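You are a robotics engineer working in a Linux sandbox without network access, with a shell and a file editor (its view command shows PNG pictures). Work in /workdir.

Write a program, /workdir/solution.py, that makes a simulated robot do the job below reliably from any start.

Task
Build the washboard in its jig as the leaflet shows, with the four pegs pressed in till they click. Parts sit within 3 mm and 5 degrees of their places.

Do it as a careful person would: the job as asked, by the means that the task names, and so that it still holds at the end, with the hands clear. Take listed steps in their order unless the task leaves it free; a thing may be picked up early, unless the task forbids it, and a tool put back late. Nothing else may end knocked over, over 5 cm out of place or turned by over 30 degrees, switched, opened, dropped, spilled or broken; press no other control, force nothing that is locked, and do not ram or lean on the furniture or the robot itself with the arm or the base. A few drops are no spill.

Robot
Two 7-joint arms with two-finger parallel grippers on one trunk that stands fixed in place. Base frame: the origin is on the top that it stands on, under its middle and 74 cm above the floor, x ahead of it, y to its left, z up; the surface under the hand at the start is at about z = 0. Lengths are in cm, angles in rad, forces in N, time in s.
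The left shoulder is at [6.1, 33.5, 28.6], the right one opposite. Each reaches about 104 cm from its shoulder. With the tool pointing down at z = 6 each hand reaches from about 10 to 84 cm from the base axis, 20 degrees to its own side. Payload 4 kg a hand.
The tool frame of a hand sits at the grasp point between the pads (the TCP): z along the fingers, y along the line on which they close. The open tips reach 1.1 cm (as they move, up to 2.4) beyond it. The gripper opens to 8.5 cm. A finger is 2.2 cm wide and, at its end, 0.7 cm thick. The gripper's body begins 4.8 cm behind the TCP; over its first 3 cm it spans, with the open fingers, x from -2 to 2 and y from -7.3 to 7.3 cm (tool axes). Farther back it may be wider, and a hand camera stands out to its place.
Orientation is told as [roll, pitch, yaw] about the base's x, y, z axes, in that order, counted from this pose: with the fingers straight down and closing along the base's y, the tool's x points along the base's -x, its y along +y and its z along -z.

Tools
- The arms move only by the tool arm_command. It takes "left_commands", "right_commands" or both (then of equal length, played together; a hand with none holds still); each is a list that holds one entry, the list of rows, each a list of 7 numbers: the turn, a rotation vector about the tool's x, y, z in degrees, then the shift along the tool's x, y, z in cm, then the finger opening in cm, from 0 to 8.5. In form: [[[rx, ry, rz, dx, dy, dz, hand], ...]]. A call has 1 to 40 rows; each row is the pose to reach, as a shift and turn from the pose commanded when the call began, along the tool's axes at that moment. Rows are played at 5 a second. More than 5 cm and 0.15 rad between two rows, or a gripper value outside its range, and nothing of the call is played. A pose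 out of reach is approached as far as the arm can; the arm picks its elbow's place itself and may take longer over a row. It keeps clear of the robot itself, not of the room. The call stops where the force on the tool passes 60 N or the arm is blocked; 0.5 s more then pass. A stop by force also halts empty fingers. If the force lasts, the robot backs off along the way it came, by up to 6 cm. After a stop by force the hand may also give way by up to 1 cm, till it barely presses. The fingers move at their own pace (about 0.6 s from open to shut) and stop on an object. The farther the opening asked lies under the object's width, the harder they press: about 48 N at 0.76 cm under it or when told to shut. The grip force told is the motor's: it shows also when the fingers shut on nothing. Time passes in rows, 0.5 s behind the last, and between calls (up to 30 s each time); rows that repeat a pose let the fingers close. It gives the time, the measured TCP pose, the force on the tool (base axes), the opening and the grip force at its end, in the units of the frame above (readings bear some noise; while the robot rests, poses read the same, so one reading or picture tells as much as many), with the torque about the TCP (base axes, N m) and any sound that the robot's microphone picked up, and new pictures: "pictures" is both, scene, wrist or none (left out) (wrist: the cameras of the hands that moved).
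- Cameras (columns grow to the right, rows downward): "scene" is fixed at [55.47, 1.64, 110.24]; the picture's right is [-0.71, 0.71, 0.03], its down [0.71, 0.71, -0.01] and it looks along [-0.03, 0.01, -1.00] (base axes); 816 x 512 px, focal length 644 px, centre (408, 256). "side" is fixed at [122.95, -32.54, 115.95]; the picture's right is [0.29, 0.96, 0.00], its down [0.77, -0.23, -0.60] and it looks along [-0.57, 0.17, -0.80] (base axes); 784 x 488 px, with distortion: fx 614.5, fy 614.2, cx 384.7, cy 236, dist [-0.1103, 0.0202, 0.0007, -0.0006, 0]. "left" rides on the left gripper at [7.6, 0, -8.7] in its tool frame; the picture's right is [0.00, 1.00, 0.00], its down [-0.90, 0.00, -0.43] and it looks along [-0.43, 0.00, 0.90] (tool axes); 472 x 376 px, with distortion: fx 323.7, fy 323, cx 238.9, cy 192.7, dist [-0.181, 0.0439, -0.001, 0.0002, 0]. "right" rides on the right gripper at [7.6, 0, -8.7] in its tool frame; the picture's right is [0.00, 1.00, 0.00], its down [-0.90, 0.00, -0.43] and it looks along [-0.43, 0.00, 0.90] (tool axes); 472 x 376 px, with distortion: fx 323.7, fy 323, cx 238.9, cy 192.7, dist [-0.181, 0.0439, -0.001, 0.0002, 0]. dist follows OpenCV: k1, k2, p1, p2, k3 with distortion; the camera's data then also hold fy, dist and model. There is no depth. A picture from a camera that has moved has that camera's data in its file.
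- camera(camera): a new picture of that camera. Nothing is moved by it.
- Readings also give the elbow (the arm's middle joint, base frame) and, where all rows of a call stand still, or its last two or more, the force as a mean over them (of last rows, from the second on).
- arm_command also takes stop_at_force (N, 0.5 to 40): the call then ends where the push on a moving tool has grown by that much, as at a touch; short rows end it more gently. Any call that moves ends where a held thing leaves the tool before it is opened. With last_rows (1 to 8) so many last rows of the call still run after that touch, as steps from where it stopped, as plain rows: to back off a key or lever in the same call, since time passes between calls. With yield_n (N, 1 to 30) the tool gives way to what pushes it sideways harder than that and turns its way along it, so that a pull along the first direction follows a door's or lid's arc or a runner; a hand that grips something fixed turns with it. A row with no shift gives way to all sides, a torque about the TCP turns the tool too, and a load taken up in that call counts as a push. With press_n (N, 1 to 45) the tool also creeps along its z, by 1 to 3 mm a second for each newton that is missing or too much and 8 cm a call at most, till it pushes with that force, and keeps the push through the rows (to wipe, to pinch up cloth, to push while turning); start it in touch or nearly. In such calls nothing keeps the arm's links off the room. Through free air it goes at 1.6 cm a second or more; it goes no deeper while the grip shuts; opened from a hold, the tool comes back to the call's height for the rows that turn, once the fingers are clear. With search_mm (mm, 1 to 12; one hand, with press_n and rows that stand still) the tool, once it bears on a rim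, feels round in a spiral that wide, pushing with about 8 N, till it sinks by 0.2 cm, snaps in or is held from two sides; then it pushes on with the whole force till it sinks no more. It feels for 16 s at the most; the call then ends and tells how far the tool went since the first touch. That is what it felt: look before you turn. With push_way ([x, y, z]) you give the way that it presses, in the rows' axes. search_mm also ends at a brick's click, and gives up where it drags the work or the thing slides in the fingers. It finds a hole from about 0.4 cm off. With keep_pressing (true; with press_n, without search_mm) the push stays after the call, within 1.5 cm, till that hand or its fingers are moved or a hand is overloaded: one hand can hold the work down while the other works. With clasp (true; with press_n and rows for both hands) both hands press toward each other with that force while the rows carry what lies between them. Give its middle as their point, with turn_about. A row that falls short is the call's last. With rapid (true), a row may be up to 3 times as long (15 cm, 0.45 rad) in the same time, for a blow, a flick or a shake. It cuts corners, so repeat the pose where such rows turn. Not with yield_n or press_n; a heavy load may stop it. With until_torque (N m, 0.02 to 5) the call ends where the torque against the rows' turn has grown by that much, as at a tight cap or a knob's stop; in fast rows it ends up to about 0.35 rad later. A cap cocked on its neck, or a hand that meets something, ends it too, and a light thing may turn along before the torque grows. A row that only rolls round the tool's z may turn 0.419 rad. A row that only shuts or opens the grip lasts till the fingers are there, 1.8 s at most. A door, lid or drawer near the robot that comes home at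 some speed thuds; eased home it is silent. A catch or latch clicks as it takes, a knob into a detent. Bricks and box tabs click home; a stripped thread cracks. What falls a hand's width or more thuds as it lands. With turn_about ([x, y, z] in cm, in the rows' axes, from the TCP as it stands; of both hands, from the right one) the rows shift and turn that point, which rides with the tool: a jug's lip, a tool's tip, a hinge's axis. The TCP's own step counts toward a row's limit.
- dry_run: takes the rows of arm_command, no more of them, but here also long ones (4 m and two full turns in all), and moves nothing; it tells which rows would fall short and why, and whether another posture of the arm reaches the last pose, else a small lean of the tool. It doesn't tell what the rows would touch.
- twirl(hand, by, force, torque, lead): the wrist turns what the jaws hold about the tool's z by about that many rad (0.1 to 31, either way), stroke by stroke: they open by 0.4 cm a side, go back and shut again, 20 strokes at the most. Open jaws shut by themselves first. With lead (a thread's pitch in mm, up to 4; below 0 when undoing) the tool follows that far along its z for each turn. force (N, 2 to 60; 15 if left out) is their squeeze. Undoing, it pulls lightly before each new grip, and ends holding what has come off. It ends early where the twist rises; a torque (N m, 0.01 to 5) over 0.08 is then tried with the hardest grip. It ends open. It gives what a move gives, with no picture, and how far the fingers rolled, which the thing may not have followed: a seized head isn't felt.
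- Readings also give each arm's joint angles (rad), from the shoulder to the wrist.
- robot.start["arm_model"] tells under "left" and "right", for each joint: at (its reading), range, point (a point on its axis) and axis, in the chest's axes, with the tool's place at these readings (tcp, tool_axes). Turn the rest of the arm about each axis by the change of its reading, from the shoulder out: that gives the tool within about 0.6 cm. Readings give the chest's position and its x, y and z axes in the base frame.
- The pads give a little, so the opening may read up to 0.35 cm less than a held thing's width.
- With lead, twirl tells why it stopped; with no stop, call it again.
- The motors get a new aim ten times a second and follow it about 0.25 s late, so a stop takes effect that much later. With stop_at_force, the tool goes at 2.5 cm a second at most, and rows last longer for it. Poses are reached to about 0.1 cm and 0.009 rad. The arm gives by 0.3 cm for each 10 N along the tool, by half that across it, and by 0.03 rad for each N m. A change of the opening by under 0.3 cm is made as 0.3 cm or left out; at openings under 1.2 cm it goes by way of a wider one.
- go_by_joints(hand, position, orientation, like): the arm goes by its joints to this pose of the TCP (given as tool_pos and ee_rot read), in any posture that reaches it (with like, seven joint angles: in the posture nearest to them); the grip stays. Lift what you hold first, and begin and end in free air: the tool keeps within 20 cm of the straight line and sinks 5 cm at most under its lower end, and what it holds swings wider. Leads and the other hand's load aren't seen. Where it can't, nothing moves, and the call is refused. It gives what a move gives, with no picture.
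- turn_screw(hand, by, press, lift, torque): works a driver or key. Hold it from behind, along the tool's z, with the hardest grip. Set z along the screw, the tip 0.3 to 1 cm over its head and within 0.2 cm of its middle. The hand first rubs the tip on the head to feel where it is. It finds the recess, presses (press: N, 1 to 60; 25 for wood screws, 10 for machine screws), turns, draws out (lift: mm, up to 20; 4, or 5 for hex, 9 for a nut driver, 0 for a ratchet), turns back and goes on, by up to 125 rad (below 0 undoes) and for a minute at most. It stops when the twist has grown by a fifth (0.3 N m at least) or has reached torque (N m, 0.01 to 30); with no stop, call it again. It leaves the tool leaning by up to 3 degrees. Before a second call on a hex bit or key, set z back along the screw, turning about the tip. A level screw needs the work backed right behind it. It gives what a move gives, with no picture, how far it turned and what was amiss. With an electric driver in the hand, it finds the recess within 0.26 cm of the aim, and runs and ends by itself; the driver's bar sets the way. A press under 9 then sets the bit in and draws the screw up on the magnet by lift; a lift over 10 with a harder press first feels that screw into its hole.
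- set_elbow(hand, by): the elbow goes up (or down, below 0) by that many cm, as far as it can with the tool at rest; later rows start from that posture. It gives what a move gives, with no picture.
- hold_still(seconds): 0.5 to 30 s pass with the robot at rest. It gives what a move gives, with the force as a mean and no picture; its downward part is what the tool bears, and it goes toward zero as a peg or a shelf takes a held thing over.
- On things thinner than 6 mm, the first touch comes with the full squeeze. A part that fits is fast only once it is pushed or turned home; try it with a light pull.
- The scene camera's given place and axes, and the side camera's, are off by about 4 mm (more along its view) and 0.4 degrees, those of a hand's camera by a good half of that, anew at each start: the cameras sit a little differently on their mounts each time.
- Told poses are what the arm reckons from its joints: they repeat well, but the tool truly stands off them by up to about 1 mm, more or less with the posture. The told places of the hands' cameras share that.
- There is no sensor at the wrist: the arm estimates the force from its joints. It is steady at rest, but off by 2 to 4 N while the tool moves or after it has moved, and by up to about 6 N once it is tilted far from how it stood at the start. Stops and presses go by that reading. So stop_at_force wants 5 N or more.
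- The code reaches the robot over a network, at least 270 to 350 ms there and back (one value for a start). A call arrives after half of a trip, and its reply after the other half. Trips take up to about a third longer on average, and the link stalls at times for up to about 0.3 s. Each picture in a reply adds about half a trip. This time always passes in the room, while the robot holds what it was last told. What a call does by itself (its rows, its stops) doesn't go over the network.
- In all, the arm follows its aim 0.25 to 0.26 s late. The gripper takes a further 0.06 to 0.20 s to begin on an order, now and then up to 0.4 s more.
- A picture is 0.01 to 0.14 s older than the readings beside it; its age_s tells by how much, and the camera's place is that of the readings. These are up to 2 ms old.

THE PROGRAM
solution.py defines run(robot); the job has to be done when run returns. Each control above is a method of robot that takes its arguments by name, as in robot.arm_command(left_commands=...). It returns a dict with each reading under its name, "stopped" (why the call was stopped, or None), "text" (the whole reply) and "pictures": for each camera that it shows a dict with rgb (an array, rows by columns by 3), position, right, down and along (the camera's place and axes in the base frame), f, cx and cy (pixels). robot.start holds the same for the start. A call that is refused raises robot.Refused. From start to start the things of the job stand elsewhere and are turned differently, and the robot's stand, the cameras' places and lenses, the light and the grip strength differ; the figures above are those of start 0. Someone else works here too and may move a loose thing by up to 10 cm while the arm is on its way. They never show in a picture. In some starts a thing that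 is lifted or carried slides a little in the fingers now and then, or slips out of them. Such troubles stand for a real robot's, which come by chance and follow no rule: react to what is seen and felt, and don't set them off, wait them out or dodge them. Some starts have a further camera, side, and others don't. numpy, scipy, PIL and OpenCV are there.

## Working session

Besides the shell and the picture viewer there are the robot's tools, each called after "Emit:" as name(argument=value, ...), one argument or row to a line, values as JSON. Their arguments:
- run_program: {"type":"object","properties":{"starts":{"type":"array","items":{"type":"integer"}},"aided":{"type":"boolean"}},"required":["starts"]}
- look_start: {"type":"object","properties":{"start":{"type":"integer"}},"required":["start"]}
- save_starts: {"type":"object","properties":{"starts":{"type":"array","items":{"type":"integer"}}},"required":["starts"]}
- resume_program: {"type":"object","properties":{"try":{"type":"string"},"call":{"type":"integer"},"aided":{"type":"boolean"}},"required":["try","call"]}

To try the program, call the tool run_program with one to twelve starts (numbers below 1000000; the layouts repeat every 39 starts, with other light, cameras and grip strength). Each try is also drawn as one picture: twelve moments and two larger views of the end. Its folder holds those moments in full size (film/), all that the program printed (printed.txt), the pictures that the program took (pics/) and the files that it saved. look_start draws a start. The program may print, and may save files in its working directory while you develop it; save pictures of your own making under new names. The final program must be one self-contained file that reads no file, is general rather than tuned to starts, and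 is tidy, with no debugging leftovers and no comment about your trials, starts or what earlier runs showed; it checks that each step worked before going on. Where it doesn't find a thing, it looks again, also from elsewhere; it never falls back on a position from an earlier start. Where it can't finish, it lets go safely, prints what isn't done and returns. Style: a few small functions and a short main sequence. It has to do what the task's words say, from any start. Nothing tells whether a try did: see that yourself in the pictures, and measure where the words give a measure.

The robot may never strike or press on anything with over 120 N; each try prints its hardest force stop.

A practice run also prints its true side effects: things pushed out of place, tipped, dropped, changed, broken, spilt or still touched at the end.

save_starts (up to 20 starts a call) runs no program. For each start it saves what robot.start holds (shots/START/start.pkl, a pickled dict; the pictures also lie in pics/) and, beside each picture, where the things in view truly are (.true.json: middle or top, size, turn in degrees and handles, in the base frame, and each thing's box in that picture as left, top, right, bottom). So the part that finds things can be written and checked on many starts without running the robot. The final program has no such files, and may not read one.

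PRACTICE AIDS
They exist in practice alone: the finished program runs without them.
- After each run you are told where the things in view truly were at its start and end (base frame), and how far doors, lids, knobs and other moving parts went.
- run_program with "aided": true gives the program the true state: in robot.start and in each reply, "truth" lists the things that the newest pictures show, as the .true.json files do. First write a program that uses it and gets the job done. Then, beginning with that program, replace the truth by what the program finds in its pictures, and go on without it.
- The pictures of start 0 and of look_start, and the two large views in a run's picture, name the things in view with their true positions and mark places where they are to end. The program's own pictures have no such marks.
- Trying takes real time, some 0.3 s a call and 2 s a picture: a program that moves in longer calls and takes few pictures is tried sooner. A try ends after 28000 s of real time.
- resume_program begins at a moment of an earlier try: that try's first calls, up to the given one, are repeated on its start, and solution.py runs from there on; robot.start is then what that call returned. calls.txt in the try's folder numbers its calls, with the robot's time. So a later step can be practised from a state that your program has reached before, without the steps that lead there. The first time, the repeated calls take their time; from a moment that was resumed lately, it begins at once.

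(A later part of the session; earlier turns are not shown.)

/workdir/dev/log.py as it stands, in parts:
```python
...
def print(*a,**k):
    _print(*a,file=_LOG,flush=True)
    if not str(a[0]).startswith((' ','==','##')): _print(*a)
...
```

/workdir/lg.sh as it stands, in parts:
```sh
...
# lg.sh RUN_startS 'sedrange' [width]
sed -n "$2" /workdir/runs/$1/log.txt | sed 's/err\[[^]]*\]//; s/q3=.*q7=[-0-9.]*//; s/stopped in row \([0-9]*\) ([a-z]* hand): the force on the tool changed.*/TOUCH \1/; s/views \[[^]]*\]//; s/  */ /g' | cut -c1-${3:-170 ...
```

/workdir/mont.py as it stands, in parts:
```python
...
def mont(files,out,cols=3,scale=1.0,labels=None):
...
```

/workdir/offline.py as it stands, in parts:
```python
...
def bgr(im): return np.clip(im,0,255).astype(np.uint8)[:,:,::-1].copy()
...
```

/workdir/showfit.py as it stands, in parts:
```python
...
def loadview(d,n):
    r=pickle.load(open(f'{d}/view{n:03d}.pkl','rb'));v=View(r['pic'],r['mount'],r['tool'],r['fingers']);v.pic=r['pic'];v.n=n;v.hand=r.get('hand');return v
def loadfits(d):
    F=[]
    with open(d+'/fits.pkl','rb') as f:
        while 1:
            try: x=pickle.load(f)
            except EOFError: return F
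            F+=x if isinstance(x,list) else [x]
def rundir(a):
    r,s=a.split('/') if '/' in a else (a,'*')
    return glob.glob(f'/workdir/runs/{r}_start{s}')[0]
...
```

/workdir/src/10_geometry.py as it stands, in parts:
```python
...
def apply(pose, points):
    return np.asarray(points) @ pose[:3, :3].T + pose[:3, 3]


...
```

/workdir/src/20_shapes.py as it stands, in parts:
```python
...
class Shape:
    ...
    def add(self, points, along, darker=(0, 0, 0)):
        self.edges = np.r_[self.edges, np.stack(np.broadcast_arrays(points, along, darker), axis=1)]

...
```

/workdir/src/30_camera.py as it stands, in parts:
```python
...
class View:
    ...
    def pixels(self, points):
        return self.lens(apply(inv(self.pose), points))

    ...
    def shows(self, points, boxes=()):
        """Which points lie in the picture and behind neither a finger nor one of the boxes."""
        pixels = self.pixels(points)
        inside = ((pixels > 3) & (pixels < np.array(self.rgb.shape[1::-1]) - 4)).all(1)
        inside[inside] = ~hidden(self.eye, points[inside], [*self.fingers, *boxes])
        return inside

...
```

View /workdir/v/a.png

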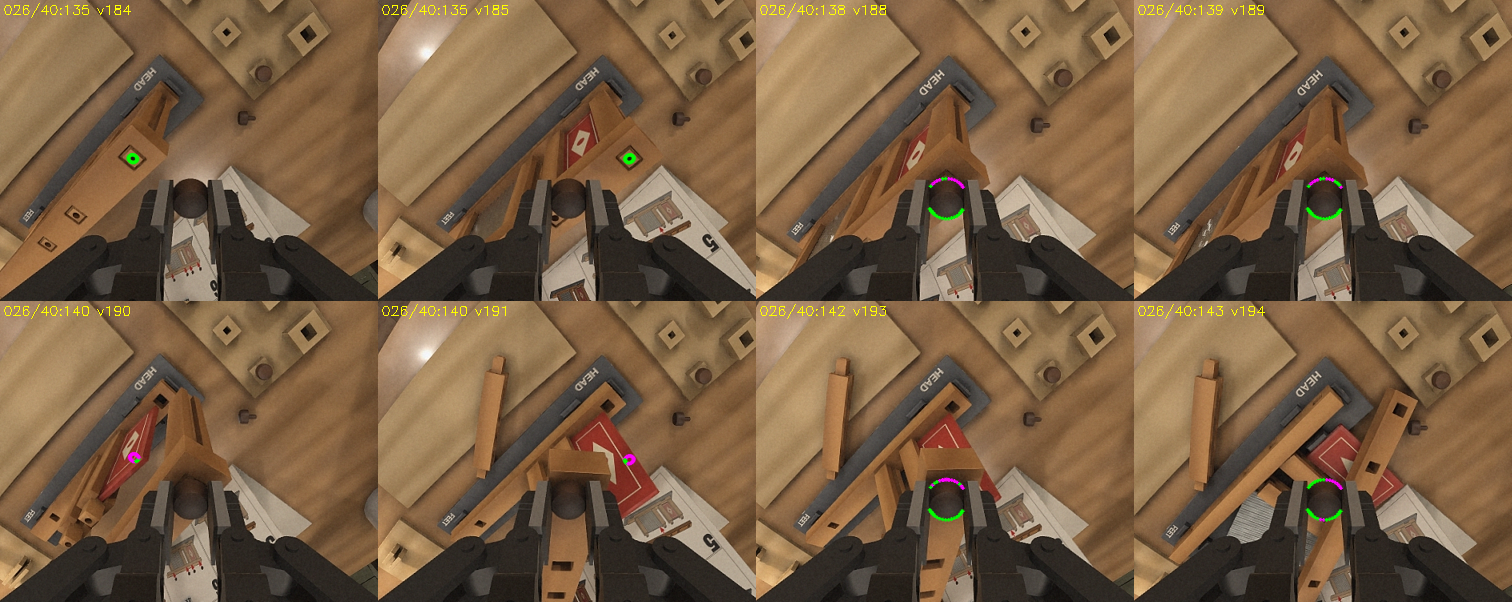

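```bash
cd /workdir; for s in 39 44 46 47 50; do echo "== $s"; grep -E -B2 "LOWER peg" runs/026_start$s/log.txt | grep -vE "^--|fit#" | sed 's/err\[[^]]*\]//; s/q3=.*q7=[-0-9.]*//; s/T\[[^]]*\]//; s/{.stop_at_force.: 14}//; s/  */ /g' | paste - - | cut -c1-220; done; echo; grep -h -E "press_n': (20|32|45)" runs/026_start*/log.txt | sed 's/err\[[^]]*\]//; s/q3=.*q7=[-0-9.]*//; s/T\[[^]]*\]//; s/  */ /g' | cut -c1-200
```

```text
== 39
 t886 r n9 [52.65 -15.88 21.26 | lean -0.8 -0.3 yaw -59.8] F[0.4, -0.8, 5.3] gap 1.84/41 	 LOWER peg to 0.00 True heights [0.18]
 t972 r n9 [47.39 -10.75 21.32 | lean -0.8 0.6 yaw -134.8] F[-0.6, 0.0, 7.4] gap 1.89/41 	 LOWER peg to 0.00 True heights [0.18]
 t1230 l n9 [44.66 -5.88 19.52 | lean -78.1 43.7 yaw 60.8] F[-4.8, -2.4, 5.7] gap 1.89/41 	 LOWER peg to 0.00 True heights [0.13]
 t1422 r n9 [32.40 2.80 20.25 | lean -18.8 -73.6 yaw -14.3] F[-2.9, 3.0, 8.1] gap 1.84/41 	 LOWER peg to 0.00 True heights [0.23]
== 44
 t1780 l n9 [53.41 -14.15 19.53 | lean -78.2 44.5 yaw 60.4] F[-0.5, -0.9, 0.8] gap 1.83/43 	 LOWER peg to 0.00 True heights [0.14]
 t1938 l n9 [48.30 -8.87 19.97 | lean -64.6 36.9 yaw 60.2] F[0.9, -0.4, 2.1] gap 1.88/43 	 LOWER peg to 0.00 True heights [0.04]
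 t2033 r n9 [43.86 -6.82 21.11 | lean -0.2 -0.7 yaw -29.8] F[-2.1, -0.5, 5.7] gap 1.88/43 	 LOWER peg to 0.00 True heights [0.09]
 t2106 r n9 [34.32 2.74 21.14 | lean -0.6 -0.1 yaw -120.1] F[-2.1, -1.1, 7.1] gap 1.88/42 	 LOWER peg to 0.00 True heights [0.11]
== 46
 t1069 r n9 [46.44 -20.08 19.55 | lean 86.0 23.5 yaw -74.5] F[-0.6, 0.9, 4.7] gap 1.89/39 	 LOWER peg to 0.00 True heights [0.09]
 t1203 r n9 [44.95 -9.39 19.99 | lean -65.2 -38.2 yaw 120.1] F[0.2, -1.6, 6.1] gap 1.84/38 	 LOWER peg to 0.00 True heights [0.15]
 t1333 r n9 [44.58 -4.79 20.00 | lean -53.3 -53.8 yaw -44.9] F[-0.9, -0.5, 9.4] gap 1.89/39 	 LOWER peg to 0.00 True heights [0.06]
 t1414 r n9 [45.83 7.50 21.40 | lean 0.9 1.1 yaw 150.6] F[-0.3, -0.1, 5.8] gap 1.84/38 	 LOWER peg to 0.00 False heights [0.26]
 t1422 r n9 [45.88 7.51 21.35 | lean 1.0 1.5 yaw 150.8] F[-1.1, 0.3, 7.3] gap 1.84/38 	 LOWER peg to 0.00 True heights [0.21]
== 47
 t996 r n9 [52.92 -15.81 21.13 | lean -0.1 0.2 yaw 120.6] F[0.5, -1.5, 4.9] gap 1.87/46 	 LOWER peg to 0.00 True heights [0.07]
 t1214 r n9 [48.60 -12.22 20.12 | lean 64.3 38.3 yaw -59.1] F[2.5, -0.9, 7.5] gap 1.84/46 	 LOWER peg to 0.00 True heights [0.22]
 t1410 l n9 [45.19 -5.37 19.55 | lean -77.4 44.9 yaw 60.1] F[0.0, 1.1, 6.9] gap 1.87/46 	 LOWER peg to 0.00 True heights [0.16]
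 t1560 r n9 [35.11 0.70 19.92 | lean 71.9 20.9 yaw 106.4] F[1.7, -1.9, 5.7] gap 1.87/45 	 LOWER peg to 0.00 True heights [0.03]
== 50
 t874 r n9 [46.42 11.35 19.55 | lean -58.3 -67.5 yaw 139.0] F[0.9, 2.3, 8.4] gap 1.84/38 	 LOWER peg to 0.00 True heights [0.12]
 t952 r n9 [46.52 3.17 21.13 | lean 0.3 0.0 yaw 94.6] F[-1.3, 0.6, 5.1] gap 1.88/38 	 LOWER peg to 0.00 True heights [0.12]
 t1092 r n9 [44.21 -0.57 20.09 | lean -49.8 -57.3 yaw 138.9] F[-1.1, 3.4, 8.9] gap 1.88/37 	 LOWER peg to 0.00 True heights [0.24]
 t1236 l n10 [41.97 -15.43 20.80 | lean 10.2 -28.3 yaw 20.1] F[2.7, -1.6, 5.8] gap 1.88/38 	 LOWER peg to 0.00 True heights [0.24]

 t904 r n10 [52.82 -15.85 21.47 | lean 0.3 -0.6 yaw -59.9] F[0.0, -1.8, 19.9] gap 0.00/31 {'press_n': 20} heard: snap
 t987 r n10 [47.47 -10.76 21.51 | lean 0.2 -0.8 yaw -134.8] F[-0.7, -2.7, 18.8] gap 0.00/31 {'press_n': 20} heard: snap
 t1249 l n10 [43.88 -7.43 21.49 | lean -0.5 -0.5 yaw 60.0] F[-1.3, 0.8, 19.1] gap 0.00/31 {'press_n': 20} heard: snap
 t1444 r n10 [34.36 2.56 21.91 | lean 0.6 -0.5 yaw -15.1] F[0.6, -1.2, 19.9] gap 0.00/32 {'press_n': 20} 
 t1447 r n10 [34.47 2.59 21.48 | lean 0.9 -0.7 yaw -15.1] F[-0.6, -1.8, 32.4] gap 0.00/31 {'press_n': 32} heard: snap
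 t1815 r n10 [52.79 -15.44 21.47 | lean 0.3 -0.7 yaw 90.3] F[-2.8, -0.9, 19.8] gap 0.00/33 {'press_n': 20} heard: snap
 t1957 l n10 [47.48 -10.50 21.50 | lean -0.6 -0.6 yaw 59.8] F[-2.3, 3.6, 20.0] gap 0.00/32 {'press_n': 20} heard: snap
 t2050 r n10 [44.06 -6.68 21.47 | lean 0.5 -0.6 yaw -30.2] F[-1.7, -1.9, 19.5] gap 0.00/33 {'press_n': 20} heard: snap
 t2122 r n10 [34.47 3.06 21.49 | lean 0.5 -0.6 yaw -119.8] F[-1.1, -2.2, 18.9] gap 0.00/32 {'press_n': 20} heard: snap
 t1089 r n10 [46.02 -18.09 21.51 | lean 0.3 -0.6 yaw -74.7] F[-2.5, -1.9, 20.0] gap 0.00/29 {'press_n': 20} heard: snap
 t1222 r n10 [46.00 -10.84 21.50 | lean -0.0 -0.7 yaw 119.8] F[-1.0, -4.2, 20.0] gap 0.00/29 {'press_n': 20} heard: snap
 t1356 r n10 [46.01 -6.05 21.54 | lean 0.4 -0.5 yaw -44.9] F[-1.7, -1.4, 20.0] gap 0.00/29 {'press_n': 20} heard: snap
 t1436 r n10 [46.01 7.62 21.53 | lean 0.5 -0.6 yaw 149.9] F[-1.6, -3.0, 19.9] gap 0.00/29 {'press_n': 20} heard: snap
 t1010 r n10 [53.15 -15.66 21.56 | lean 0.4 -0.8 yaw 120.3] F[-1.7, -1.4, 19.1] gap 0.00/36 {'press_n': 20} heard: snap
 t1235 r n10 [47.86 -10.55 21.56 | lean 0.4 -0.7 yaw -60.2] F[-0.8, -1.3, 19.8] gap 0.00/35 {'press_n': 20} heard: snap
 t1434 l n10 [44.28 -7.25 21.51 | lean -0.4 -0.2 yaw 59.9] F[-2.0, 2.7, 20.2] gap 0.00/36 {'press_n': 20} heard: snap
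 t1577 r n10 [34.76 2.60 21.55 | lean 0.6 -0.6 yaw 105.3] F[-0.3, -2.5, 19.6] gap 0.00/36 {'press_n': 20} heard: snap
 t895 r n10 [47.79 10.33 21.54 | lean 0.8 -0.8 yaw 135.1] F[-1.2, -1.8, 20.4] gap 0.00/28 {'press_n': 20} heard: snap
 t966 r n10 [46.54 3.27 21.54 | lean 0.3 -0.5 yaw 89.9] F[-2.2, -0.8, 19.7] gap 0.00/28 {'press_n': 20} heard: snap
 t1111 r n10 [45.61 -1.65 21.91 | lean 0.5 -0.6 yaw 135.1] F[-0.9, -0.9, 19.6] gap 0.00/28 {'press_n': 20} 
 t1114 r n10 [45.68 -1.67 21.52 | lean 0.6 -0.9 yaw 135.1] F[-2.7, -3.9, 32.9] gap 0.00/28 {'press_n': 32} heard: snap
 t1254 l n10 [43.40 -15.09 21.51 | lean -0.8 -0.6 yaw 15.2] F[-0.5, 1.2, 19.4] gap 0.00/28 {'press_n': 20} heard: snap
```

```bash
cd /workdir; for s in 51 39 44 46 56 59 70 50 40 47; do echo "== $s: $(grep -E 'LOWER|EASE' runs/026_start$s/log.txt | grep -v peg | sed 's/ *LOWER //; s/ *EASE/EASE/; s/heights//; s/True/T/; s/False/F/; s/ to / /; s/  */ /g' | grep -E ' F |EASE' | tr '\n' ';' | cut -c1-1500)"; done; grep -c set_elbow runs/026_start*/log.txt; grep -h set_elbow runs/026_start50/log.txt | cut -c1-100 | head -30
```

```text
== 51: head board 0.00 F [0.87 0.23];EASE head board F [0.86 0.21];head board 12.40 F [15.03 15.12];head board 12.40 F [14.87 14.98];head board 12.40 F [14.96 14.94];head board 12.40 F [15.03 14.99];head board 12.40 F [14.9 14.97];head board 12.40 F [14.91 14.92];head board 0.00 F [0.88 0.3 ];EASE head board F [0.85 0.28];head board 12.40 F [15.36 15.36];head board 12.40 F [15.26 15.35];head board 12.40 F [15.22 15.3 ];head board 12.40 F [15.46 15.47];head board 12.40 F [15.41 15.36];head board 12.40 F [15.26 15.37];head board 12.40 F [15.3 15.39];head board 12.40 F [15.26 15.29];head board 12.40 F [15.3 15.29];head board 12.40 F [15.21 15.31];head board 12.40 F [15.3 15.32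];head board 12.40 F [15.37 15.37];head board 12.40 F [15.47 15.42];head board 12.40 F [14.82 15.52];head board 12.40 F [15.54 15.21];head board 12.40 F [15.21 15.27];head board 0.00 F [0.81];head board 0.00 F [0.78];head board 0.00 F [3.17];head board 0.00 F [3.2];head board 0.00 F [3.21];head board 0.00 F [3.19];head board 0.00 F [0.8];head board 0.00 F [0.8];head board 0.00 F [0.81];head board 0.00 F [1.19];head board 0.00 F [1.12];head board 0.00 F [1.14];head board 0.00 F [1.16];head board 0.00 F [1.14];head board 0.00 F [1.08];head board 0.00 F [1.01];head board 0.00 F [0.98];head board 0.00 F [1.];head board 0.00 F [1.08];head board 0.00 F [0.59];head board 0.00 F [1.86 0.42];EASE head board F [1.84 0.37];
== 39: rail 1.40 F [1.9];rail 0.00 F [1.63];EASE rail F [1.66];rail 0.00 F [0.35];EASE rail F [0.33];rail 1.40 F [1.82];rail 1.40 F [1.86];rail 1.40 F [1.81];rail 1.40 F [1.86];
== 44: leg 0.00 F [0.56 0.51 0.48 0.4 ];EASE leg F [0.59 0.45 0.36 0.12];leg 0.00 F [0.41 0.45 0.48 0.56];EASE leg F [0.84 0.64 0.5 0.13];leg 0.00 F [0.62 0.46 0.36 0.07];EASE leg F [0.59 0.45 0.35 0.09];leg 0.00 F [0.42 0.45 0.47 0.53];EASE leg F [0.44 0.49 0.52 0.6 ];leg 0.00 F [0.69 0.57 0.49 0.26];EASE leg F [0.64 0.48 0.38 0.09];leg 0.00 F [0.6 0.46 0.36 0.09];EASE leg F [0.42 0.32 0.25 0.06];leg 0.00 F [0.42 0.47 0.51 0.6 ];EASE leg F [0.45 0.47 0.49 0.53];leg 0.00 F [0.38 0.44 0.47 0.57];EASE leg F [0.43 0.47 0.5 0.58];leg 0.00 F [0.4 0.43 0.46 0.52];EASE leg F [0.42 0.46 0.48 0.54];leg 0.00 F [0.43 0.46 0.48 0.53];EASE leg F [0.62 0.46 0.35 0.05];leg 0.00 F [0.44 0.45 0.46 0.48];EASE leg F [0.58 0.45 0.36 0.11];leg 0.00 F [0.41 0.44 0.47 0.53];EASE leg F [0.42 0.44 0.46 0.5 ];leg 1.40 F [0.95 1.22 1.41 1.92];leg 1.40 F [1.83 1.66 1.55 1.24];leg 1.40 F [2.06 1.93 1.84 1.6 ];leg 0.00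 F [0.38 0.41 0.44 0.49];EASE leg F [0.42 0.45 0.47 0.53];leg 0.00 F [0.42 0.45 0.47 0.52];EASE leg F [0.45 0.47 0.49 0.53];leg 0.00 F [0.4 0.31 0.24 0.07];EASE leg F [0.41 0.32 0.26 0.1 ];leg 0.00 F [0.42 0.46 0.5 0.59];EASE leg F [0.44 0.48 0.51 0.59];leg 0.00 F [0.43 0.46 0.49 0.56];EASE leg F [0.42 0.46 0.49 0.57];leg 1.40 F [1.84 1.86 1.88 1.93];leg 1.40 F [1.83 1.86 1.88 1.94];leg 1.40 F [1.85 1.87 1.88 1.9 ];leg 1.40 F [1.83 1.86 1.88 1.93];leg 0.00 F [0.46 0.45 0.44 0.42];EASE leg F [0.51 0.47 0.45 0.39];leg 0.00 F [0.53 0.49 0.47 0.41];EASE leg F [0.51 0.48 0.46 0.41];leg 0.00 F [0.49 0.48
== 46: ribbed panel 0.00 F [0.27 0.17];EASE ribbed panel F [0.28 0.14];leg 1.40 F [0.69 0.99 1.2 1.76];leg 0.00 F [0.45 0.43 0.42 0.38];EASE leg F [ 0.58 0.41 0.3 -0.02];
== 56: 
== 59: rail 0.00 F [0.43];EASE rail F [0.46];rail 0.00 F [0.53];EASE rail F [1.3];rail 0.00 F [1.48];EASE rail F [1.36];rail 0.00 F [1.29];EASE rail F [1.25];rail 0.00 F [1.17];EASE rail F [1.03];rail 0.00 F [1.33];EASE rail F [1.3];rail 0.00 F [1.25];EASE rail F [1.19];rail 0.00 F [1.19];EASE rail F [1.17];rail 0.00 F [1.21];EASE rail F [1.18];rail 0.00 F [1.03];EASE rail F [0.66];rail 0.00 F [0.67];EASE rail F [0.57];rail 0.00 F [0.35];EASE rail F [0.29];
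== 70: 
== 50: leg 0.00 F [0.09 0.83];EASE leg T [-0. 0.05];rail 0.00 F [0.57];EASE rail T [0.11];leg 0.00 F [0.62 0.53 0.46 0.29];EASE leg F [0.86 0.64 0.49 0.09];leg 0.00 F [0.45 0.46 0.47 0.5 ];EASE leg T [-0. -0.02 -0.03 -0.05];
== 40: leg 0.00 F [0.29 0.36 0.4 0.53];EASE leg F [0.29 0.35 0.39 0.51];leg 0.00 F [0.3 0.34 0.38 0.47];EASE leg F [0.32 0.36 0.38 0.44];leg 0.00 F [0.34 0.37 0.4 0.46];EASE leg F [0.34 0.37 0.4 0.47];leg 0.00 F [0.33 0.37 0.4 0.48];EASE leg F [0.32 0.37 0.4 0.5 ];leg 0.00 F [0.45 0.43 0.4 0.35];EASE leg F [0.75 0.55 0.41 0.04];leg 0.00 F [0.52 0.46 0.41 0.28];EASE leg F [0.75 0.56 0.42 0.06];
== 47: leg 0.00 F [0.68 0.13];EASE leg F [0.68 0.12];leg 0.00 F [0.73 0.14];EASE leg F [0.69 0.16];leg 0.00 F [0.69 0.16];EASE leg F [0.67 0.18];rail 1.40 F [1.66];leg 0.00 F [0.43 0.44 0.44 0.44];EASE leg F [0.44 0.44 0.43 0.43];leg 0.00 F [0.42 0.42 0.43 0.44];EASE leg F [0.42 0.43 0.44 0.45];leg 0.00 F [0.4 0.4 0.4 0.4];EASE leg F [0.4 0.41 0.42 0.43];leg 0.00 F [0.38 0.4 0.41 0.45];EASE leg F [0.37 0.39 0.41 0.46];leg 1.40 F [1.84 1.68 1.56 1.25];
runs/026_start39/log.txt:58
runs/026_start40/log.txt:99
runs/026_start44/log.txt:59
runs/026_start46/log.txt:45
runs/026_start47/log.txt:48
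runs/026_start50/log.txt:36
runs/026_start51/log.txt:65
runs/026_start56/log.txt:54
runs/026_start59/log.txt:144
runs/026_start70/log.txt:42
  t38 set_elbow left q3=-0.13 [53.05, 8.87, 37.99] [22.59, 25.81, 66.61] None left hand out of reach
  t42 set_elbow left q3=-0.31 [46.03, 7.99, 38.04] [21.49, 27.51, 67.3] None left hand out of reach,
  t70 set_elbow right q3=-0.12 [52.97, -8.85, 38.02] [22.5, -25.8, 66.59] None right hand out of rea
  t74 set_elbow right q3=-0.30 [45.99, -8.02, 38.04] [21.3, -27.6, 67.4] None right hand out of reac
  t138 set_elbow left q3=-0.31 [53.28, -4.26, 10.81] [34.6, 17.31, 55.21] None left hand out of reac
  t142 set_elbow left q3=-0.27 [50.17, -5.09, 10.8] [32.6, 16.41, 56.6] None left hand out of reach,
  t146 set_elbow left q3=-0.17 [48.94, -5.39, 7.88] [31.9, 14.59, 56.19] None left hand out of reach
  t192 set_elbow left q3=0.39 [42.08, 31.43, 40.02] [10.72, 31.8, 70.41] None left hand out of reach
  t195 set_elbow left q3=0.46 [42.17, 35.96, 40.04] [10.98, 31.98, 70.4] None left hand out of reach
  t224 set_elbow right q3=-0.11 [52.06, -6.37, 21.5] [27.42, -22.99, 63.39] None right hand out of r
  t228 set_elbow right q3=-0.07 [51.81, 9.5, 21.54] [29.8, -12.89, 56.81] None right hand out of rea
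  t261 set_elbow right q3=0.41 [53.81, -20.38, 24.01] [24.22, -23.59, 65.29] None right hand out of 
  t265 set_elbow right q3=0.56 [54.99, -36.22, 23.64] [26.52, -27.69, 65.0] None right hand out of r
  t332 set_elbow right q3=0.17 [50.16, -36.28, 23.45] [21.99, -32.79, 67.49] None right hand out of 
  t528 set_elbow left q3=-0.32 [47.98, 28.52, 21.76] [21.18, 35.51, 67.69] None left hand out of rea
  t552 set_elbow left q3=-0.30 [42.95, 17.63, 32.72] [15.51, 32.1, 69.61] None left hand out of reac
  t646 set_elbow right q3=-0.26 [49.45, -6.27, 23.6] [26.4, -25.1, 64.49] None right hand out of rea
  t737 set_elbow right q3=0.32 [41.94, -35.95, 40.05] [10.71, -32.7, 70.39] None right hand out of r
  t756 set_elbow left q3=-0.39 [46.03, 8.0, 37.99] [22.01, 28.21, 67.19] None left hand out of reach
  t787 set_elbow right q3=-0.36 [46.08, -8.09, 38.08] [21.91, -27.91, 67.2] None right hand out of r
  t822 set_elbow right q3=-0.30 [56.29, -44.28, 7.58] [32.5, -45.01, 59.01] None right hand out of r
  t825 set_elbow right q3=-0.23 [56.28, -43.46, 5.58] [33.68, -43.61, 58.42] None right hand out of 
  t855 set_elbow right q3=0.33 [49.65, 9.05, 24.58] [17.49, -3.59, 56.39] None right hand out of rea
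  t860 set_elbow right q3=0.28 [47.3, 10.73, 24.52] [13.39, 4.4, 46.41] None right hand out of reach
  t864 set_elbow right q3=0.30 [46.44, 11.3, 22.41] [12.6, 6.99, 39.82] None right hand out of reach
  t976 set_elbow right q3=-0.31 [37.31, -24.48, 12.06] [20.6, -33.29, 68.1] None right hand out of r
  t1050 set_elbow right q3=-0.30 [62.67, -3.76, 8.54] [39.9, -17.7, 48.3] None right hand out of rea
  t1054 set_elbow right q3=-0.15 [62.84, -1.77, 6.64] [39.6, -12.8, 43.89] None right hand out of re
  t1082 set_elbow right q3=0.24 [45.7, -1.03, 24.61] [13.4, -6.1, 60.1] None right hand out of reach
  t1086 set_elbow right q3=0.30 [44.12, -0.59, 22.92] [10.51, 0.51, 53.62] None right hand out of re
```

```bash
cd /workdir; show(){ L=$(grep -n "#### put_in leg" runs/$1/log.txt | sed -n "$2p" | cut -d: -f1); sed -n "$L,\$p" runs/$1/log.txt | grep -vE "set_elbow" | awk '/LOWER|EASE|settled|hole|stop_at_force|press_n/ {print} /####/ {if (n++) exit}' | sed 's/q3=.*q7=[-0-9.]*//; s/stopped in row \([0-9]*\) ([a-z]* hand): the force on the tool changed.*/TOUCH \1/; s/views \[[^]]*\]//; s/gap [^ ]*//; s/  */ /g' | cut -c1-190 | head -$3; }; show 026_start47 2 60
```

```text
 t694 r n18 [49.10 3.55 3.42 | lean 0.6 -0.4 yaw 128.5] err[-0.05 0.02 0.03|0.0 -0.2 -0.2] F[1.6, -1.4, 0.3] T[0.33, 0.14, 0.11] {'stop_at_force': 10} 
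 t699 r n8 [49.19 3.54 7.51 | lean 0.6 -0.4 yaw 128.5] err[0.01 -0.05 -0.06|0.0 -0.2 -0.2] F[1.8, -3.7, -0.5] T[0.68, 0.0, 0.05] {'stop_at_force': 30} 
 fit#90 hole sup 1.00 -> [52.82 -15.76 17.91 | -0.0 0.0 135.4] delta [-0.02 -0.01 -0.00 | -0.0 0.0 -0.0]
 fit#91 hole sup 0.89 -> [47.70 -10.68 17.91 | -0.0 0.0 135.4] delta [-0.00 0.02 -0.00 | -0.0 0.0 0.0]
 fit#92 hole sup 0.95 -> [44.19 -7.13 17.91 | -0.0 0.0 134.9] delta [-0.03 0.03 0.00 | -0.0 0.0 0.0]
 fit#93 hole sup 1.00 -> [34.64 2.44 17.91 | -0.0 0.0 135.9] delta [-0.02 0.00 0.00 | -0.0 0.0 0.0]
 settled miss [-0.09 -0.02 0.01 -0.07 0. -0.05] feet [ 52.71 -15.78 18.17 34.57 2.43 18.11]
 t741 r n9 [42.06 -5.03 20.01 | lean 0.3 -0.3 yaw 135.0] err[-0.05 -0.02 -0.02|0.2 0.1 0.3] F[1.4, -2.5, 1.4] T[0.49, 0.12, 0.26] {'stop_at_force': 8} 
 LOWER leg to 1.40 True heights [1.35 1.34 1.34 1.31]
 t744 r n5 [42.17 -5.03 19.12 | lean 0.5 -0.4 yaw 135.0] err[0.03 -0.10 -0.58|0.4 0.0 0.3] F[-0.7, -2.8, 11.1] T[0.33, 0.03, 0.01] {'stop_at_force': 18} 
 LOWER leg to 0.00 False heights [0.43 0.44 0.44 0.44]
 t750 r n24 [42.15 -4.98 19.11 | lean 0.6 -0.4 yaw 135.0] err[-0.02 -0.12 -0.57|0.5 0.0 0.3] F[-3.0, -2.5, 15.5] T[0.06, -0.12, -0.2] {'press_n': 18, 'push_way': [0.0024194815036816656, 0.00
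 EASE leg False heights [0.44 0.44 0.43 0.43]
 settled miss [0.02 0.01 0. 0.03 0.02 0.02] feet [ 52.82 -15.75 18.17 34.67 2.45 18.18]
 t763 r n9 [42.13 -5.07 19.96 | lean 0.2 0.0 yaw 135.0] err[-0.02 0.02 -0.00|-0.1 -0.0 -0.1] F[-0.1, -1.4, 0.2] T[0.3, -0.08, 0.09] {'stop_at_force': 8} 
 LOWER leg to 1.40 True heights [1.25 1.27 1.28 1.31]
 t766 r n5 [42.19 -4.96 19.11 | lean 0.3 -0.1 yaw 135.0] err[-0.05 -0.10 -0.57|0.1 -0.0 -0.1] F[-0.5, -2.0, 11.1] T[0.22, 0.1, 0.17] {'stop_at_force': 18} 
 LOWER leg to 0.00 False heights [0.42 0.42 0.43 0.44]
 t772 r n24 [42.22 -4.94 19.12 | lean 0.4 -0.2 yaw 135.0] err[-0.05 -0.13 -0.58|0.2 -0.0 -0.1] F[-1.3, -2.6, 16.3] T[0.27, 0.18, -0.06] {'press_n': 18, 'push_way': [0.0023924684935271393, 0.
 EASE leg False heights [0.42 0.43 0.44 0.45]
 fit#102 hole sup 1.00 -> [52.81 -15.77 17.91 | -0.0 0.0 135.4] delta [-0.00 0.01 -0.00 | -0.0 0.0 -0.0]
 fit#103 hole sup 0.98 -> [47.71 -10.68 17.91 | -0.0 0.0 135.4] delta [-0.01 -0.01 0.00 | -0.0 0.0 0.0]
 fit#104 hole sup 0.99 -> [44.19 -7.12 17.91 | -0.0 0.0 134.9] delta [-0.00 -0.01 0.00 | -0.0 0.0 0.0]
 fit#105 hole sup 1.00 -> [34.63 2.43 17.91 | -0.0 0.0 135.9] delta [-0.00 0.01 0.00 | 0.0 0.0 0.0]
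 settled miss [-0.01 -0. -0.02 -0.02 -0.01 -0. ] feet [ 52.79 -15.76 18.14 34.62 2.42 18.16]
 t807 r n9 [42.14 -5.04 19.96 | lean 0.2 0.1 yaw 134.9] err[0.02 -0.04 0.03|-0.1 -0.0 0.0] F[-0.2, -2.6, -1.1] T[0.32, -0.2, 0.19] {'stop_at_force': 8} 
 LOWER leg to 1.40 True heights [1.27 1.28 1.28 1.29]
 t809 r n5 [42.14 -5.00 19.08 | lean 0.3 0.0 yaw 135.0] err[-0.01 -0.07 -0.47|-0.1 -0.0 -0.0] F[-0.5, -3.3, 10.5] T[0.3, 0.23, 0.2] {'stop_at_force': 18} 
 LOWER leg to 0.00 False heights [0.4 0.4 0.4 0.4]
 t815 r n24 [42.19 -4.91 19.10 | lean 0.5 -0.2 yaw 135.0] err[-0.04 -0.17 -0.49|0.3 -0.0 -0.0] F[-1.1, -2.1, 17.7] T[0.17, 0.01, -0.08] {'press_n': 18, 'push_way': [0.0033184686961600118, 0.
 EASE leg False heights [0.4 0.41 0.42 0.43]
 settled miss [-0.06 -0.03 -0.02 -0.04 -0.01 0.03] feet [ 52.66 -15.88 18.14 34.66 2.47 18.19]
 t830 r n9 [42.08 -5.11 19.89 | lean 0.4 -0.0 yaw 134.5] err[-0.03 -0.00 0.06|-0.0 -0.1 0.0] F[1.3, -1.0, -0.6] T[0.16, -0.03, 0.25] {'stop_at_force': 8} 
 LOWER leg to 1.40 True heights [1.18 1.2 1.21 1.24]
 t832 r n5 [42.14 -5.00 19.09 | lean 0.5 -0.1 yaw 134.5] err[-0.07 -0.13 -0.48|0.1 -0.1 0.0] F[-0.1, -2.1, 10.5] T[0.22, 0.15, 0.17] {'stop_at_force': 18} 
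 LOWER leg to 0.00 False heights [0.38 0.4 0.41 0.45]
 t839 r n24 [42.15 -4.95 19.09 | lean 0.6 -0.2 yaw 134.5] err[-0.10 -0.17 -0.48|0.2 -0.1 0.0] F[-2.6, -2.5, 16.2] T[0.19, -0.11, 0.12] {'press_n': 18, 'push_way': [0.003001908377111291, 0.00
 EASE leg False heights [0.37 0.39 0.41 0.46]
 settled miss [-0.08 0. 0.01 -0.03 0.06 -0.11] feet [ 52.8 -15.68 18.17 34.56 2.42 18.06]
 t854 r n9 [42.09 -4.99 20.16 | lean -0.2 -1.1 yaw 135.1] err[-0.11 -0.02 -0.20|0.3 1.0 0.3] F[0.3, -2.3, 5.3] T[0.13, -0.32, 0.17] {'stop_at_force': 8} 
 LOWER leg to 1.40 False heights [1.84 1.68 1.56 1.25]
 settled miss [ 0. -0.03 0.05 0.01 -0.03 -0.06] feet [ 52.71 -15.82 18.21 34.56 2.37 18.1 ]
 t867 r n9 [42.00 -5.06 19.89 | lean 0.4 -0.2 yaw 135.0] err[-0.07 -0.02 0.03|0.1 0.2 -0.1] F[1.8, -1.0, -0.2] T[0.28, 0.03, 0.12] {'stop_at_force': 8} 
 LOWER leg to 1.40 True heights [1.3 1.27 1.24 1.17]
 t869 r n5 [41.99 -5.08 18.60 | lean 0.6 0.1 yaw 135.0] err[-0.06 -0.00 -0.08|0.1 -0.1 -0.1] F[1.2, -2.2, 2.8] T[0.49, 0.13, 0.09] {'stop_at_force': 18} 
 LOWER leg to 0.00 True heights [-0.08 -0.07 -0.07 -0.05]
```

```bash
cd /workdir; python3 - <<'E'
from showfit import *
ims=[]
d=rundir('026/59');F=loadfits(d)
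c=[(k+1,f) for k,f in enumerate(F) if f['kind']=='rail' and abs(f['pose'][2,2])<.5 and f['sup']>.6]
print([(k,len(f['views']),round(f['sup'],2)) for k,f in c][:40])
best=[]
for k,f in c:
    for n in f['views'][:3]:
        v=loadview(d,n)
        for e in (-1,1):
            p=apply(f['pose'],[(0,0,e*7.3)])
            if v.shows(p)[0]: best.append((norm(p[0]-v.eye),n,v.pixels(p)[0]))
best.sort(key=lambda b:b[0]);seen=set()
for dd,n,uv in best:
    if n in seen: continue
    seen.add(n);v=loadview(d,n);im=cv2.getRectSubPix(bgr(v.pic['rgb']),(70,70),tuple(map(float,uv)));ims.append(cv2.resize(im,None,fx=5.4,fy=5.4,interpolation=cv2.INTER_CUBIC))
    if len(ims)==8: break
mont(ims,'v/a.png',4,1,['%d'%i for i in range(8)])
E
```

```text
[(85, 3, np.float64(0.82)), (87, 1, np.float64(0.62)), (160, 3, np.float64(0.84)), (161, 1, np.float64(0.63)), (162, 1, np.float64(0.89)), (163, 1, np.float64(0.87))]
```

View /workdir/v/a.png

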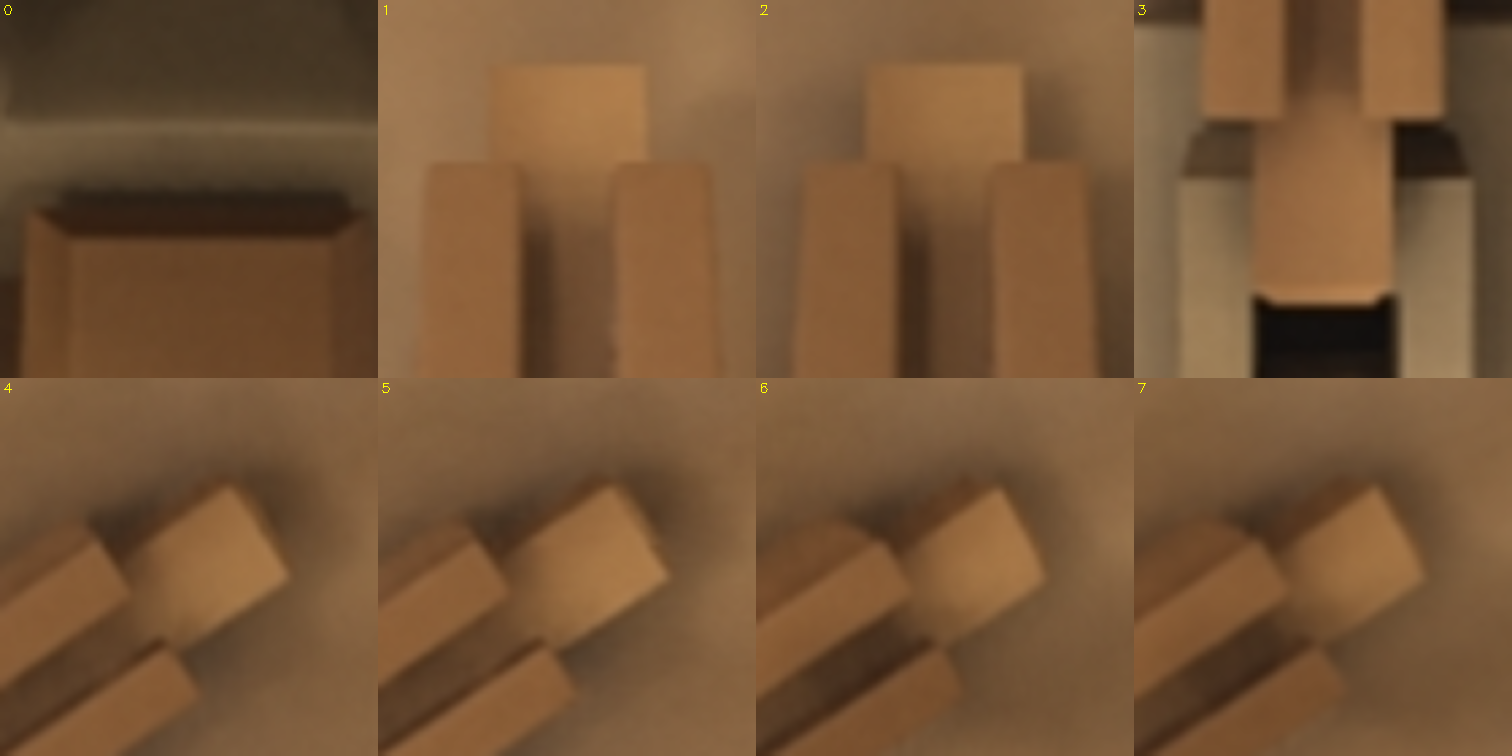

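```bash
cd /workdir; cat > lg.sh <<'E'
#!/bin/bash
# lg.sh RUN_startS 'sedrange' [width]: log without set_elbow lines and plain free moves (MOVES=1 keeps them)
sed -n "$2" /workdir/runs/$1/log.txt | grep -v set_elbow | if [ -n "$MOVES" ]; then cat; else grep -vE "^  t[0-9]+ [lr] .*q7=[-0-9.]* *$"; fi | sed 's/err\[[^]]*\]//; s/q3=.*q7=[-0-9.]*//; s/stopped in row \([0-9]*\) ([a-z]* hand): the force on the tool changed.*/TOUCH \1/; s/views \[[^]]*\]//; s/ T\[[^]]*\]//; s/.stop_at_force.: /sf/; s/, .push_way.*}//; s/  */ /g' | cut -c1-${3:-170}
E
grep -n -E "####|^[a-z]" runs/026_start70/log.txt | head -8; ./lg.sh 026_start70 '1,200p' | grep -v mount | head -60
```

```text
8:#### survey
45:#### put_in leg
54:the fingers met something beside the leg
58:#### survey
98:#### put_in leg
109:there is no leg that a hand can take to its place
113:#### survey
153:#### put_in leg
 t16 go_by_joints left q3=0.08 [41.94, 36.0, 40.02] [10.7, 33.6, 70.41] None 
 t21 go_by_joints right q3=0.07 [42.0, -35.98, 40.02] [10.6, -33.7, 70.37] None 
== checkpoint 6 []
#### survey
 FOUND leg [50.07 3.30 1.96 | -0.2 1.9 130.5] axis [0.01 0.03 1. ] score/odds [(2.5, 0.6)]
 FOUND leg [55.08 7.54 1.72 | -0.6 -1.6 130.2] axis [-0.02 -0.02 1. ] score/odds [(2.47, 0.6)]
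 FOUND jig [39.99 -3.65 0.00 | -0.0 0.0 -41.7] axis [ 0. -0. 1.] score/odds [(2.67, 0.6)]
 FOUND head board [23.50 21.98 7.34 | 0.9 2.1 134.6] axis [0.02 0.02 1. ] score/odds [(3.66, 0.6)]
 FOUND leaflet [27.58 -22.87 0.00 | -0.0 0.0 143.1] axis [-0. 0. 1.] score/odds [(4.4, 0.6)]
 FOUND rail [65.31 -28.25 9.40 | -0.1 0.0 135.9] axis [-0. 0. 1.] score/odds [(4.16, 0.6)]
 FOUND rail [60.80 -32.77 9.40 | 0.0 0.0 135.7] axis [0. 0. 1.] score/odds [(3.74, 0.6)]
 FOUND rail [69.84 -23.75 9.40 | -0.1 0.0 -45.2] axis [0. 0. 1.] score/odds [(3.87, 0.6)]
 FOUND rail [74.38 -19.21 9.40 | -0.0 0.0 134.7] axis [-0. 0. 1.] score/odds [(4.05, 0.6)]
 FOUND ribbed panel [17.65 16.19 7.35 | -0.0 0.0 135.1] axis [-0. 0. 1.] score/odds [(2.04, 1.0)]
 FOUND rail tray [65.30 -23.75 -0.01 | 0.0 -0.0 -45.1] axis [-0. -0. 1.] score/odds [(3.74, 1.0)]
 FOUND panel tray [20.47 19.02 0.00 | -0.0 -0.0 45.1] axis [-0. 0. 1.] score/odds [(3.81, 1.0)]
 FOUND leg tray [52.67 5.45 -0.00 | -0.0 -0.0 -49.8] axis [-0. 0. 1.] score/odds [(2.76, 1.0)]
== checkpoint 36 []
#### put_in leg
 fit#1 leg BEST sup 0.88 -> [50.08 3.34 1.81 | -0.2 -0.2 130.2] delta [0.02 -0.04 -0.15 | -1.5 -0.7 -0.4]
 PICK leg right slant 0 w4.4 [50.08 3.34 1.81 | -0.2 -0.2 130.2] [50.08 3.34 3.46 | lean 0.1 -0.2 yaw 130.2]
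 fit#2 leg sup 0.96 -> [50.07 3.34 1.81 | -0.2 -0.2 130.2] delta [-0.01 -0.00 -0.00 | 0.0 0.0 -0.0]
 t126 r n18 [50.09 3.37 4.92 | lean 0.0 -0.4 yaw 130.1] F[-2.5, -0.6, 2.0] gap 4.45/0 {sf10} TOUCH 17
the fingers met something beside the leg
== checkpoint 46 []
#### survey
 fit#3 jig sup 0.75 -> [39.97 -3.66 0.01 | -0.0 0.0 -41.7] delta [-0.00 -0.02 0.00 | 0.0 -0.0 0.0]
 fit#4 leg sup 0.05 -> [50.00 3.32 2.03 | 1.0 2.0 130.1] delta [0.03 0.06 0.22 | 1.9 -0.1 -0.1]
 fit#5 leg sup 0.98 -> [55.14 7.57 1.87 | 0.3 0.5 130.2] delta [-0.02 -0.07 0.15 | 1.8 0.1 -0.1]
 fit#6 jig sup 0.76 -> [39.97 -3.66 0.01 | -0.0 0.0 -41.7] delta [0.00 -0.00 0.00 | 0.0 -0.0 0.0]
 fit#7 head board sup 0.98 -> [23.49 21.98 7.34 | 0.9 2.2 134.7] delta [0.00 -0.00 0.00 | 0.0 0.0 0.0]
 fit#8 leaflet sup 0.67 -> [27.62 -22.86 0.00 | -0.0 0.0 143.1] delta [-0.02 -0.03 0.00 | 0.0 -0.0 -0.0]
 fit#9 rail sup 0.80 -> [65.30 -28.26 9.40 | 0.1 -0.1 136.1] delta [0.00 0.01 0.00 | -0.0 -0.2 0.2]
 fit#10 rail sup 0.85 -> [60.78 -32.80 9.40 | 0.1 0.0 135.9] delta [-0.01 0.03 0.00 | -0.0 -0.0 0.2]
 fit#11 rail sup 0.71 -> [69.84 -23.76 9.40 | -0.0 0.0 -44.2] delta [0.00 -0.00 -0.00 | 0.0 -0.0 0.9]
 fit#12 rail sup 0.70 -> [74.38 -19.25 9.40 | -0.1 0.0 134.5] delta [-0.03 0.03 0.00 | -0.0 0.0 -0.2]
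 fit#13 ribbed panel sup 0.88 -> [17.64 16.19 7.35 | 0.0 0.1 135.1] delta [0.01 0.00 0.00 | 0.1 -0.0 -0.0]
 fit#14 rail tray sup 0.73 -> [65.30 -23.79 -0.01 | -0.0 -0.0 134.9] delta [-0.03 0.02 -0.00 | -0.0 0.0 0.0]
 fit#15 panel tray sup 0.85 -> [20.47 19.02 0.00 | -0.0 -0.0 45.1] delta [-0.00 -0.01 0.00 | -0.0 0.0 0.0]
 fit#16 leg tray sup 0.71 -> [52.64 5.47 -0.00 | -0.0 -0.0 -49.9] delta [-0.04 -0.01 0.00 | -0.0 -0.0 -0.1]
 FOUND leg fallen [51.14 6.18 1.87 | -0.2 -0.5 130.6] axis [-0.01 -0. 1. ] score/odds [(2.75, 1.0)]
== checkpoint 77 []
#### put_in leg
 fit#17 leg BEST sup 0.99 -> [51.22 6.19 1.86 | -0.2 -0.2 130.7] delta [-0.05 -0.06 -0.02 | 0.2 0.1 0.0]
 fit#18 leg BEST sup 0.83 -> [55.25 7.52 1.77 | 0.4 1.5 130.2] delta [-0.11 -0.05 -0.10 | 0.8 0.2 0.1]
there is no leg that a hand can take to its place
== checkpoint 94 []
#### survey
 fit#19 jig sup 0.73 -> [39.95 -3.67 0.01 | -0.0 0.0 -41.7] delta [-0.01 -0.01 0.00 | 0.0 -0.0 -0.0]
 fit#20 leg sup 0.91 -> [55.12 7.56 1.81 | 0.5 1.2 130.2] delta [0.12 0.07 0.04 | -0.2 -0.2 -0.1]
 fit#21 jig sup 0.73 -> [39.95 -3.67 0.01 | -0.0 0.0 -41.7] delta [0.00 -0.00 0.00 | 0.0 -0.0 0.0]
 fit#22 head board sup 0.92 -> [23.51 22.00 7.34 | 0.9 2.2 134.8] delta [-0.00 -0.02 0.00 | -0.0 -0.0 0.2]
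 fit#23 leaflet sup 0.65 -> [27.62 -22.88 0.00 | -0.0 0.0 143.1] delta [-0.01 0.02 0.00 | 0.0 0.0 0.0]
 fit#24 rail sup 0.79 -> [65.31 -28.25 9.40 | 0.2 -0.3 136.5] delta [0.01 -0.01 0.00 | -0.1 -0.1 0.4]
 fit#25 rail sup 0.79 -> [60.79 -32.81 9.40 | 0.1 -0.1 135.9] delta [-0.01 0.00 0.00 | -0.1 -0.0 0.0]
 fit#26 rail sup 0.73 -> [69.84 -23.76 9.40 | -0.0 0.0 -43.9] delta [0.00 0.00 -0.00 | 0.0 -0.0 0.3]
 fit#27 rail sup 0.66 -> [74.37 -19.26 9.40 | -0.1 -0.0 134.4] delta [-0.00 0.01 -0.00 | -0.0 0.0 -0.0]
 fit#28 ribbed panel sup 0.86 -> [17.64 16.22 7.35 | -0.0 0.1 135.2] delta [0.02 -0.02 0.00 | -0.0 0.0 0.1]
 fit#29 rail tray sup 0.69 -> [65.29 -23.79 -0.01 | -0.0 -0.0 134.9] delta [0.01 0.01 -0.00 | -0.0 -0.0 -0.0]
 fit#30 panel tray sup 0.74 -> [20.49 19.07 0.00 | -0.0 -0.0 45.0] delta [0.05 0.02 0.00 | -0.0 0.0 -0.1]
```

```bash
cd /workdir; L=$(grep -n "head board slipped" runs/026_start56/log.txt | head -1 | cut -d: -f1); MOVES=1 ./lg.sh 026_start56 "$((L-14)),$((L+2))p"; ./lg.sh 026_start56 "$((L+3)),$((L+85))p" | grep -E "FOUND|head board|####"; grep -n "slipped" -B3 runs/026_start5[19]/log.txt | cut -c1-190
```

```text
 t435 l n8 [47.87 29.60 40.00 | lean 0.2 1.7 yaw 103.8] F[-1.4, 0.9, -0.9] gap 6.53/0 
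 t438 l n11 [48.39 29.11 21.70 | lean 0.5 2.1 yaw 89.8] F[-0.4, 0.8, 0.1] gap 6.53/0 
 t441 l n7 [56.38 29.01 21.74 | lean 0.0 2.0 yaw 89.8] F[-0.5, -0.2, 0.7] gap 6.53/0 
 fit#51 head board BEST sup 0.93 -> [52.13 29.03 7.28 | 1.8 1.5 90.0] delta [-0.05 0.02 -0.00 | 0.0 -0.0 0.3]
 PICK head board left slant 0 w1.8 [52.13 29.03 7.28 | 1.8 1.5 90.0] [52.33 29.01 12.71 | lean 0.2 2.1 yaw 90.0]
 t443 l n3 [56.37 29.01 21.75 | lean 0.0 2.0 yaw 89.8] F[-0.4, -0.1, 0.7] gap 1.76/0 
 t445 l n5 [52.28 29.01 19.75 | lean 0.0 2.0 yaw 89.8] F[-0.8, 0.3, 0.4] gap 1.76/0 
 fit#52 head board sup 0.68 -> [52.16 29.03 7.28 | 1.8 1.5 89.9] delta [0.03 -0.00 -0.00 | 0.0 -0.0 -0.1]
 t450 l n18 [52.36 29.03 12.71 | lean 0.0 2.1 yaw 89.8] F[-0.4, 0.7, -0.2] gap 1.76/0 {sf10} 
 t452 l n3 [52.38 29.06 12.72 | lean 0.3 2.2 yaw 89.9] F[-1.2, 0.9, -0.6] gap 0.60/36 
 fit#53 head board INHAND sup 1.00 -> [52.16 29.16 7.28 | 2.1 1.6 89.8] delta [0.04 0.01 0.00 | 0.2 -0.0 -0.1]
 t455 l n8 [52.43 29.00 16.75 | lean 0.3 2.1 yaw 89.9] F[-0.1, 0.8, -0.7] gap 0.60/37 {sf30} 
 fit#54 head board INHAND sup 1.00 -> [52.18 29.08 11.29 | 2.1 1.5 89.8] delta [-0.01 -0.00 0.01 | 0.0 -0.1 0.0]
 t459 l n24 [50.99 12.32 32.69 | lean 0.5 0.9 yaw 90.0] F[-1.0, 0.1, 0.8] gap 0.00/31 heard: thud | stopped in row 15 (left hand): the held thing left the tool; the comma
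the head board slipped out of the hand
 t461 l n3 [50.98 12.30 32.69 | lean 0.3 0.9 yaw 90.0] F[-1.1, 0.1, 0.8] gap 1.20/0 
 t462 l n1 [50.98 12.31 32.68 | lean 0.3 0.9 yaw 90.0] F[-1.1, 0.0, 0.7] gap 1.20/0 
#### survey
 FOUND head board fallen [44.63 17.29 1.40 | 52.0 79.9 57.3] axis [ 1. 0.07 -0. ] score/odds [(2.43, 1.0)]
#### put_in head board
 fit#63 head board BEST sup 0.66 -> [44.53 17.29 1.48 | 52.1 79.6 57.7] delta [-0.03 0.08 -0.10 | -0.3 0.0 0.4]
there is no head board that a hand can take to its place
#### survey
 fit#72 head board sup 0.78 -> [44.62 17.28 1.41 | 52.2 80.0 57.7] delta [0.01 -0.07 0.08 | 0.3 0.2 -0.0]
runs/026_start51/log.txt-102-  t195 r n8 [50.97 -25.39 21.49 | lean -0.2 -0.2 yaw -162.0] err[-0.05 0.01 0.04|-0.1 -0.2 -0.3] F[-0.2, -0.4, -0.1] T[0.04, -0.02, 0.04] gap 2.41/41 q3=-0.3 q7=
runs/026_start51/log.txt-103-  t196 set_elbow right q3=-0.31 [50.97, -25.41, 21.51] [24.2, -34.29, 66.52] None right hand out of reach, approached as far as the arm can: row 1
runs/026_start51/log.txt-104-  t198 r n8 [50.08 -19.65 21.48 | lean 0.0 -0.3 yaw -104.7] err[-0.09 -0.06 0.05|0.2 -0.0 -0.2] F[1.1, -1.2, 0.2] T[0.19, 0.25, 0.11] gap 0.00/30 q3=-0.6 q7=0.8 
runs/026_start51/log.txt:105:the rail slipped out of the hand
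--
runs/026_start59/log.txt-196-  t334 r n8 [58.90 -34.86 18.70 | lean -0.4 -0.3 yaw -87.1] err[-0.04 -0.01 -0.02|-0.3 -0.3 0.1] F[-1.6, 0.9, 0.5] T[-0.1, -0.39, -0.16] gap 2.40/38 q3=-0.1 q7=1
runs/026_start59/log.txt-197-    fit#40 rail INHAND  views [56] sup 0.85 -> [58.96 -34.84 13.55 | 0.1 0.2 92.9] delta [0.04 -0.00 -0.04 | 0.1 0.1 -0.0]
runs/026_start59/log.txt-198-  t337 r n9 [58.10 -32.97 21.58 | lean 0.0 0.1 yaw -101.8] err[-1.78 5.03 -0.03|-0.0 0.1 -36.5] F[0.5, -0.5, 1.6] T[0.2, 0.02, -0.15] gap 0.00/31 q3=-0.0 q7=1.3 
runs/026_start59/log.txt:199:the rail slipped out of the hand
```

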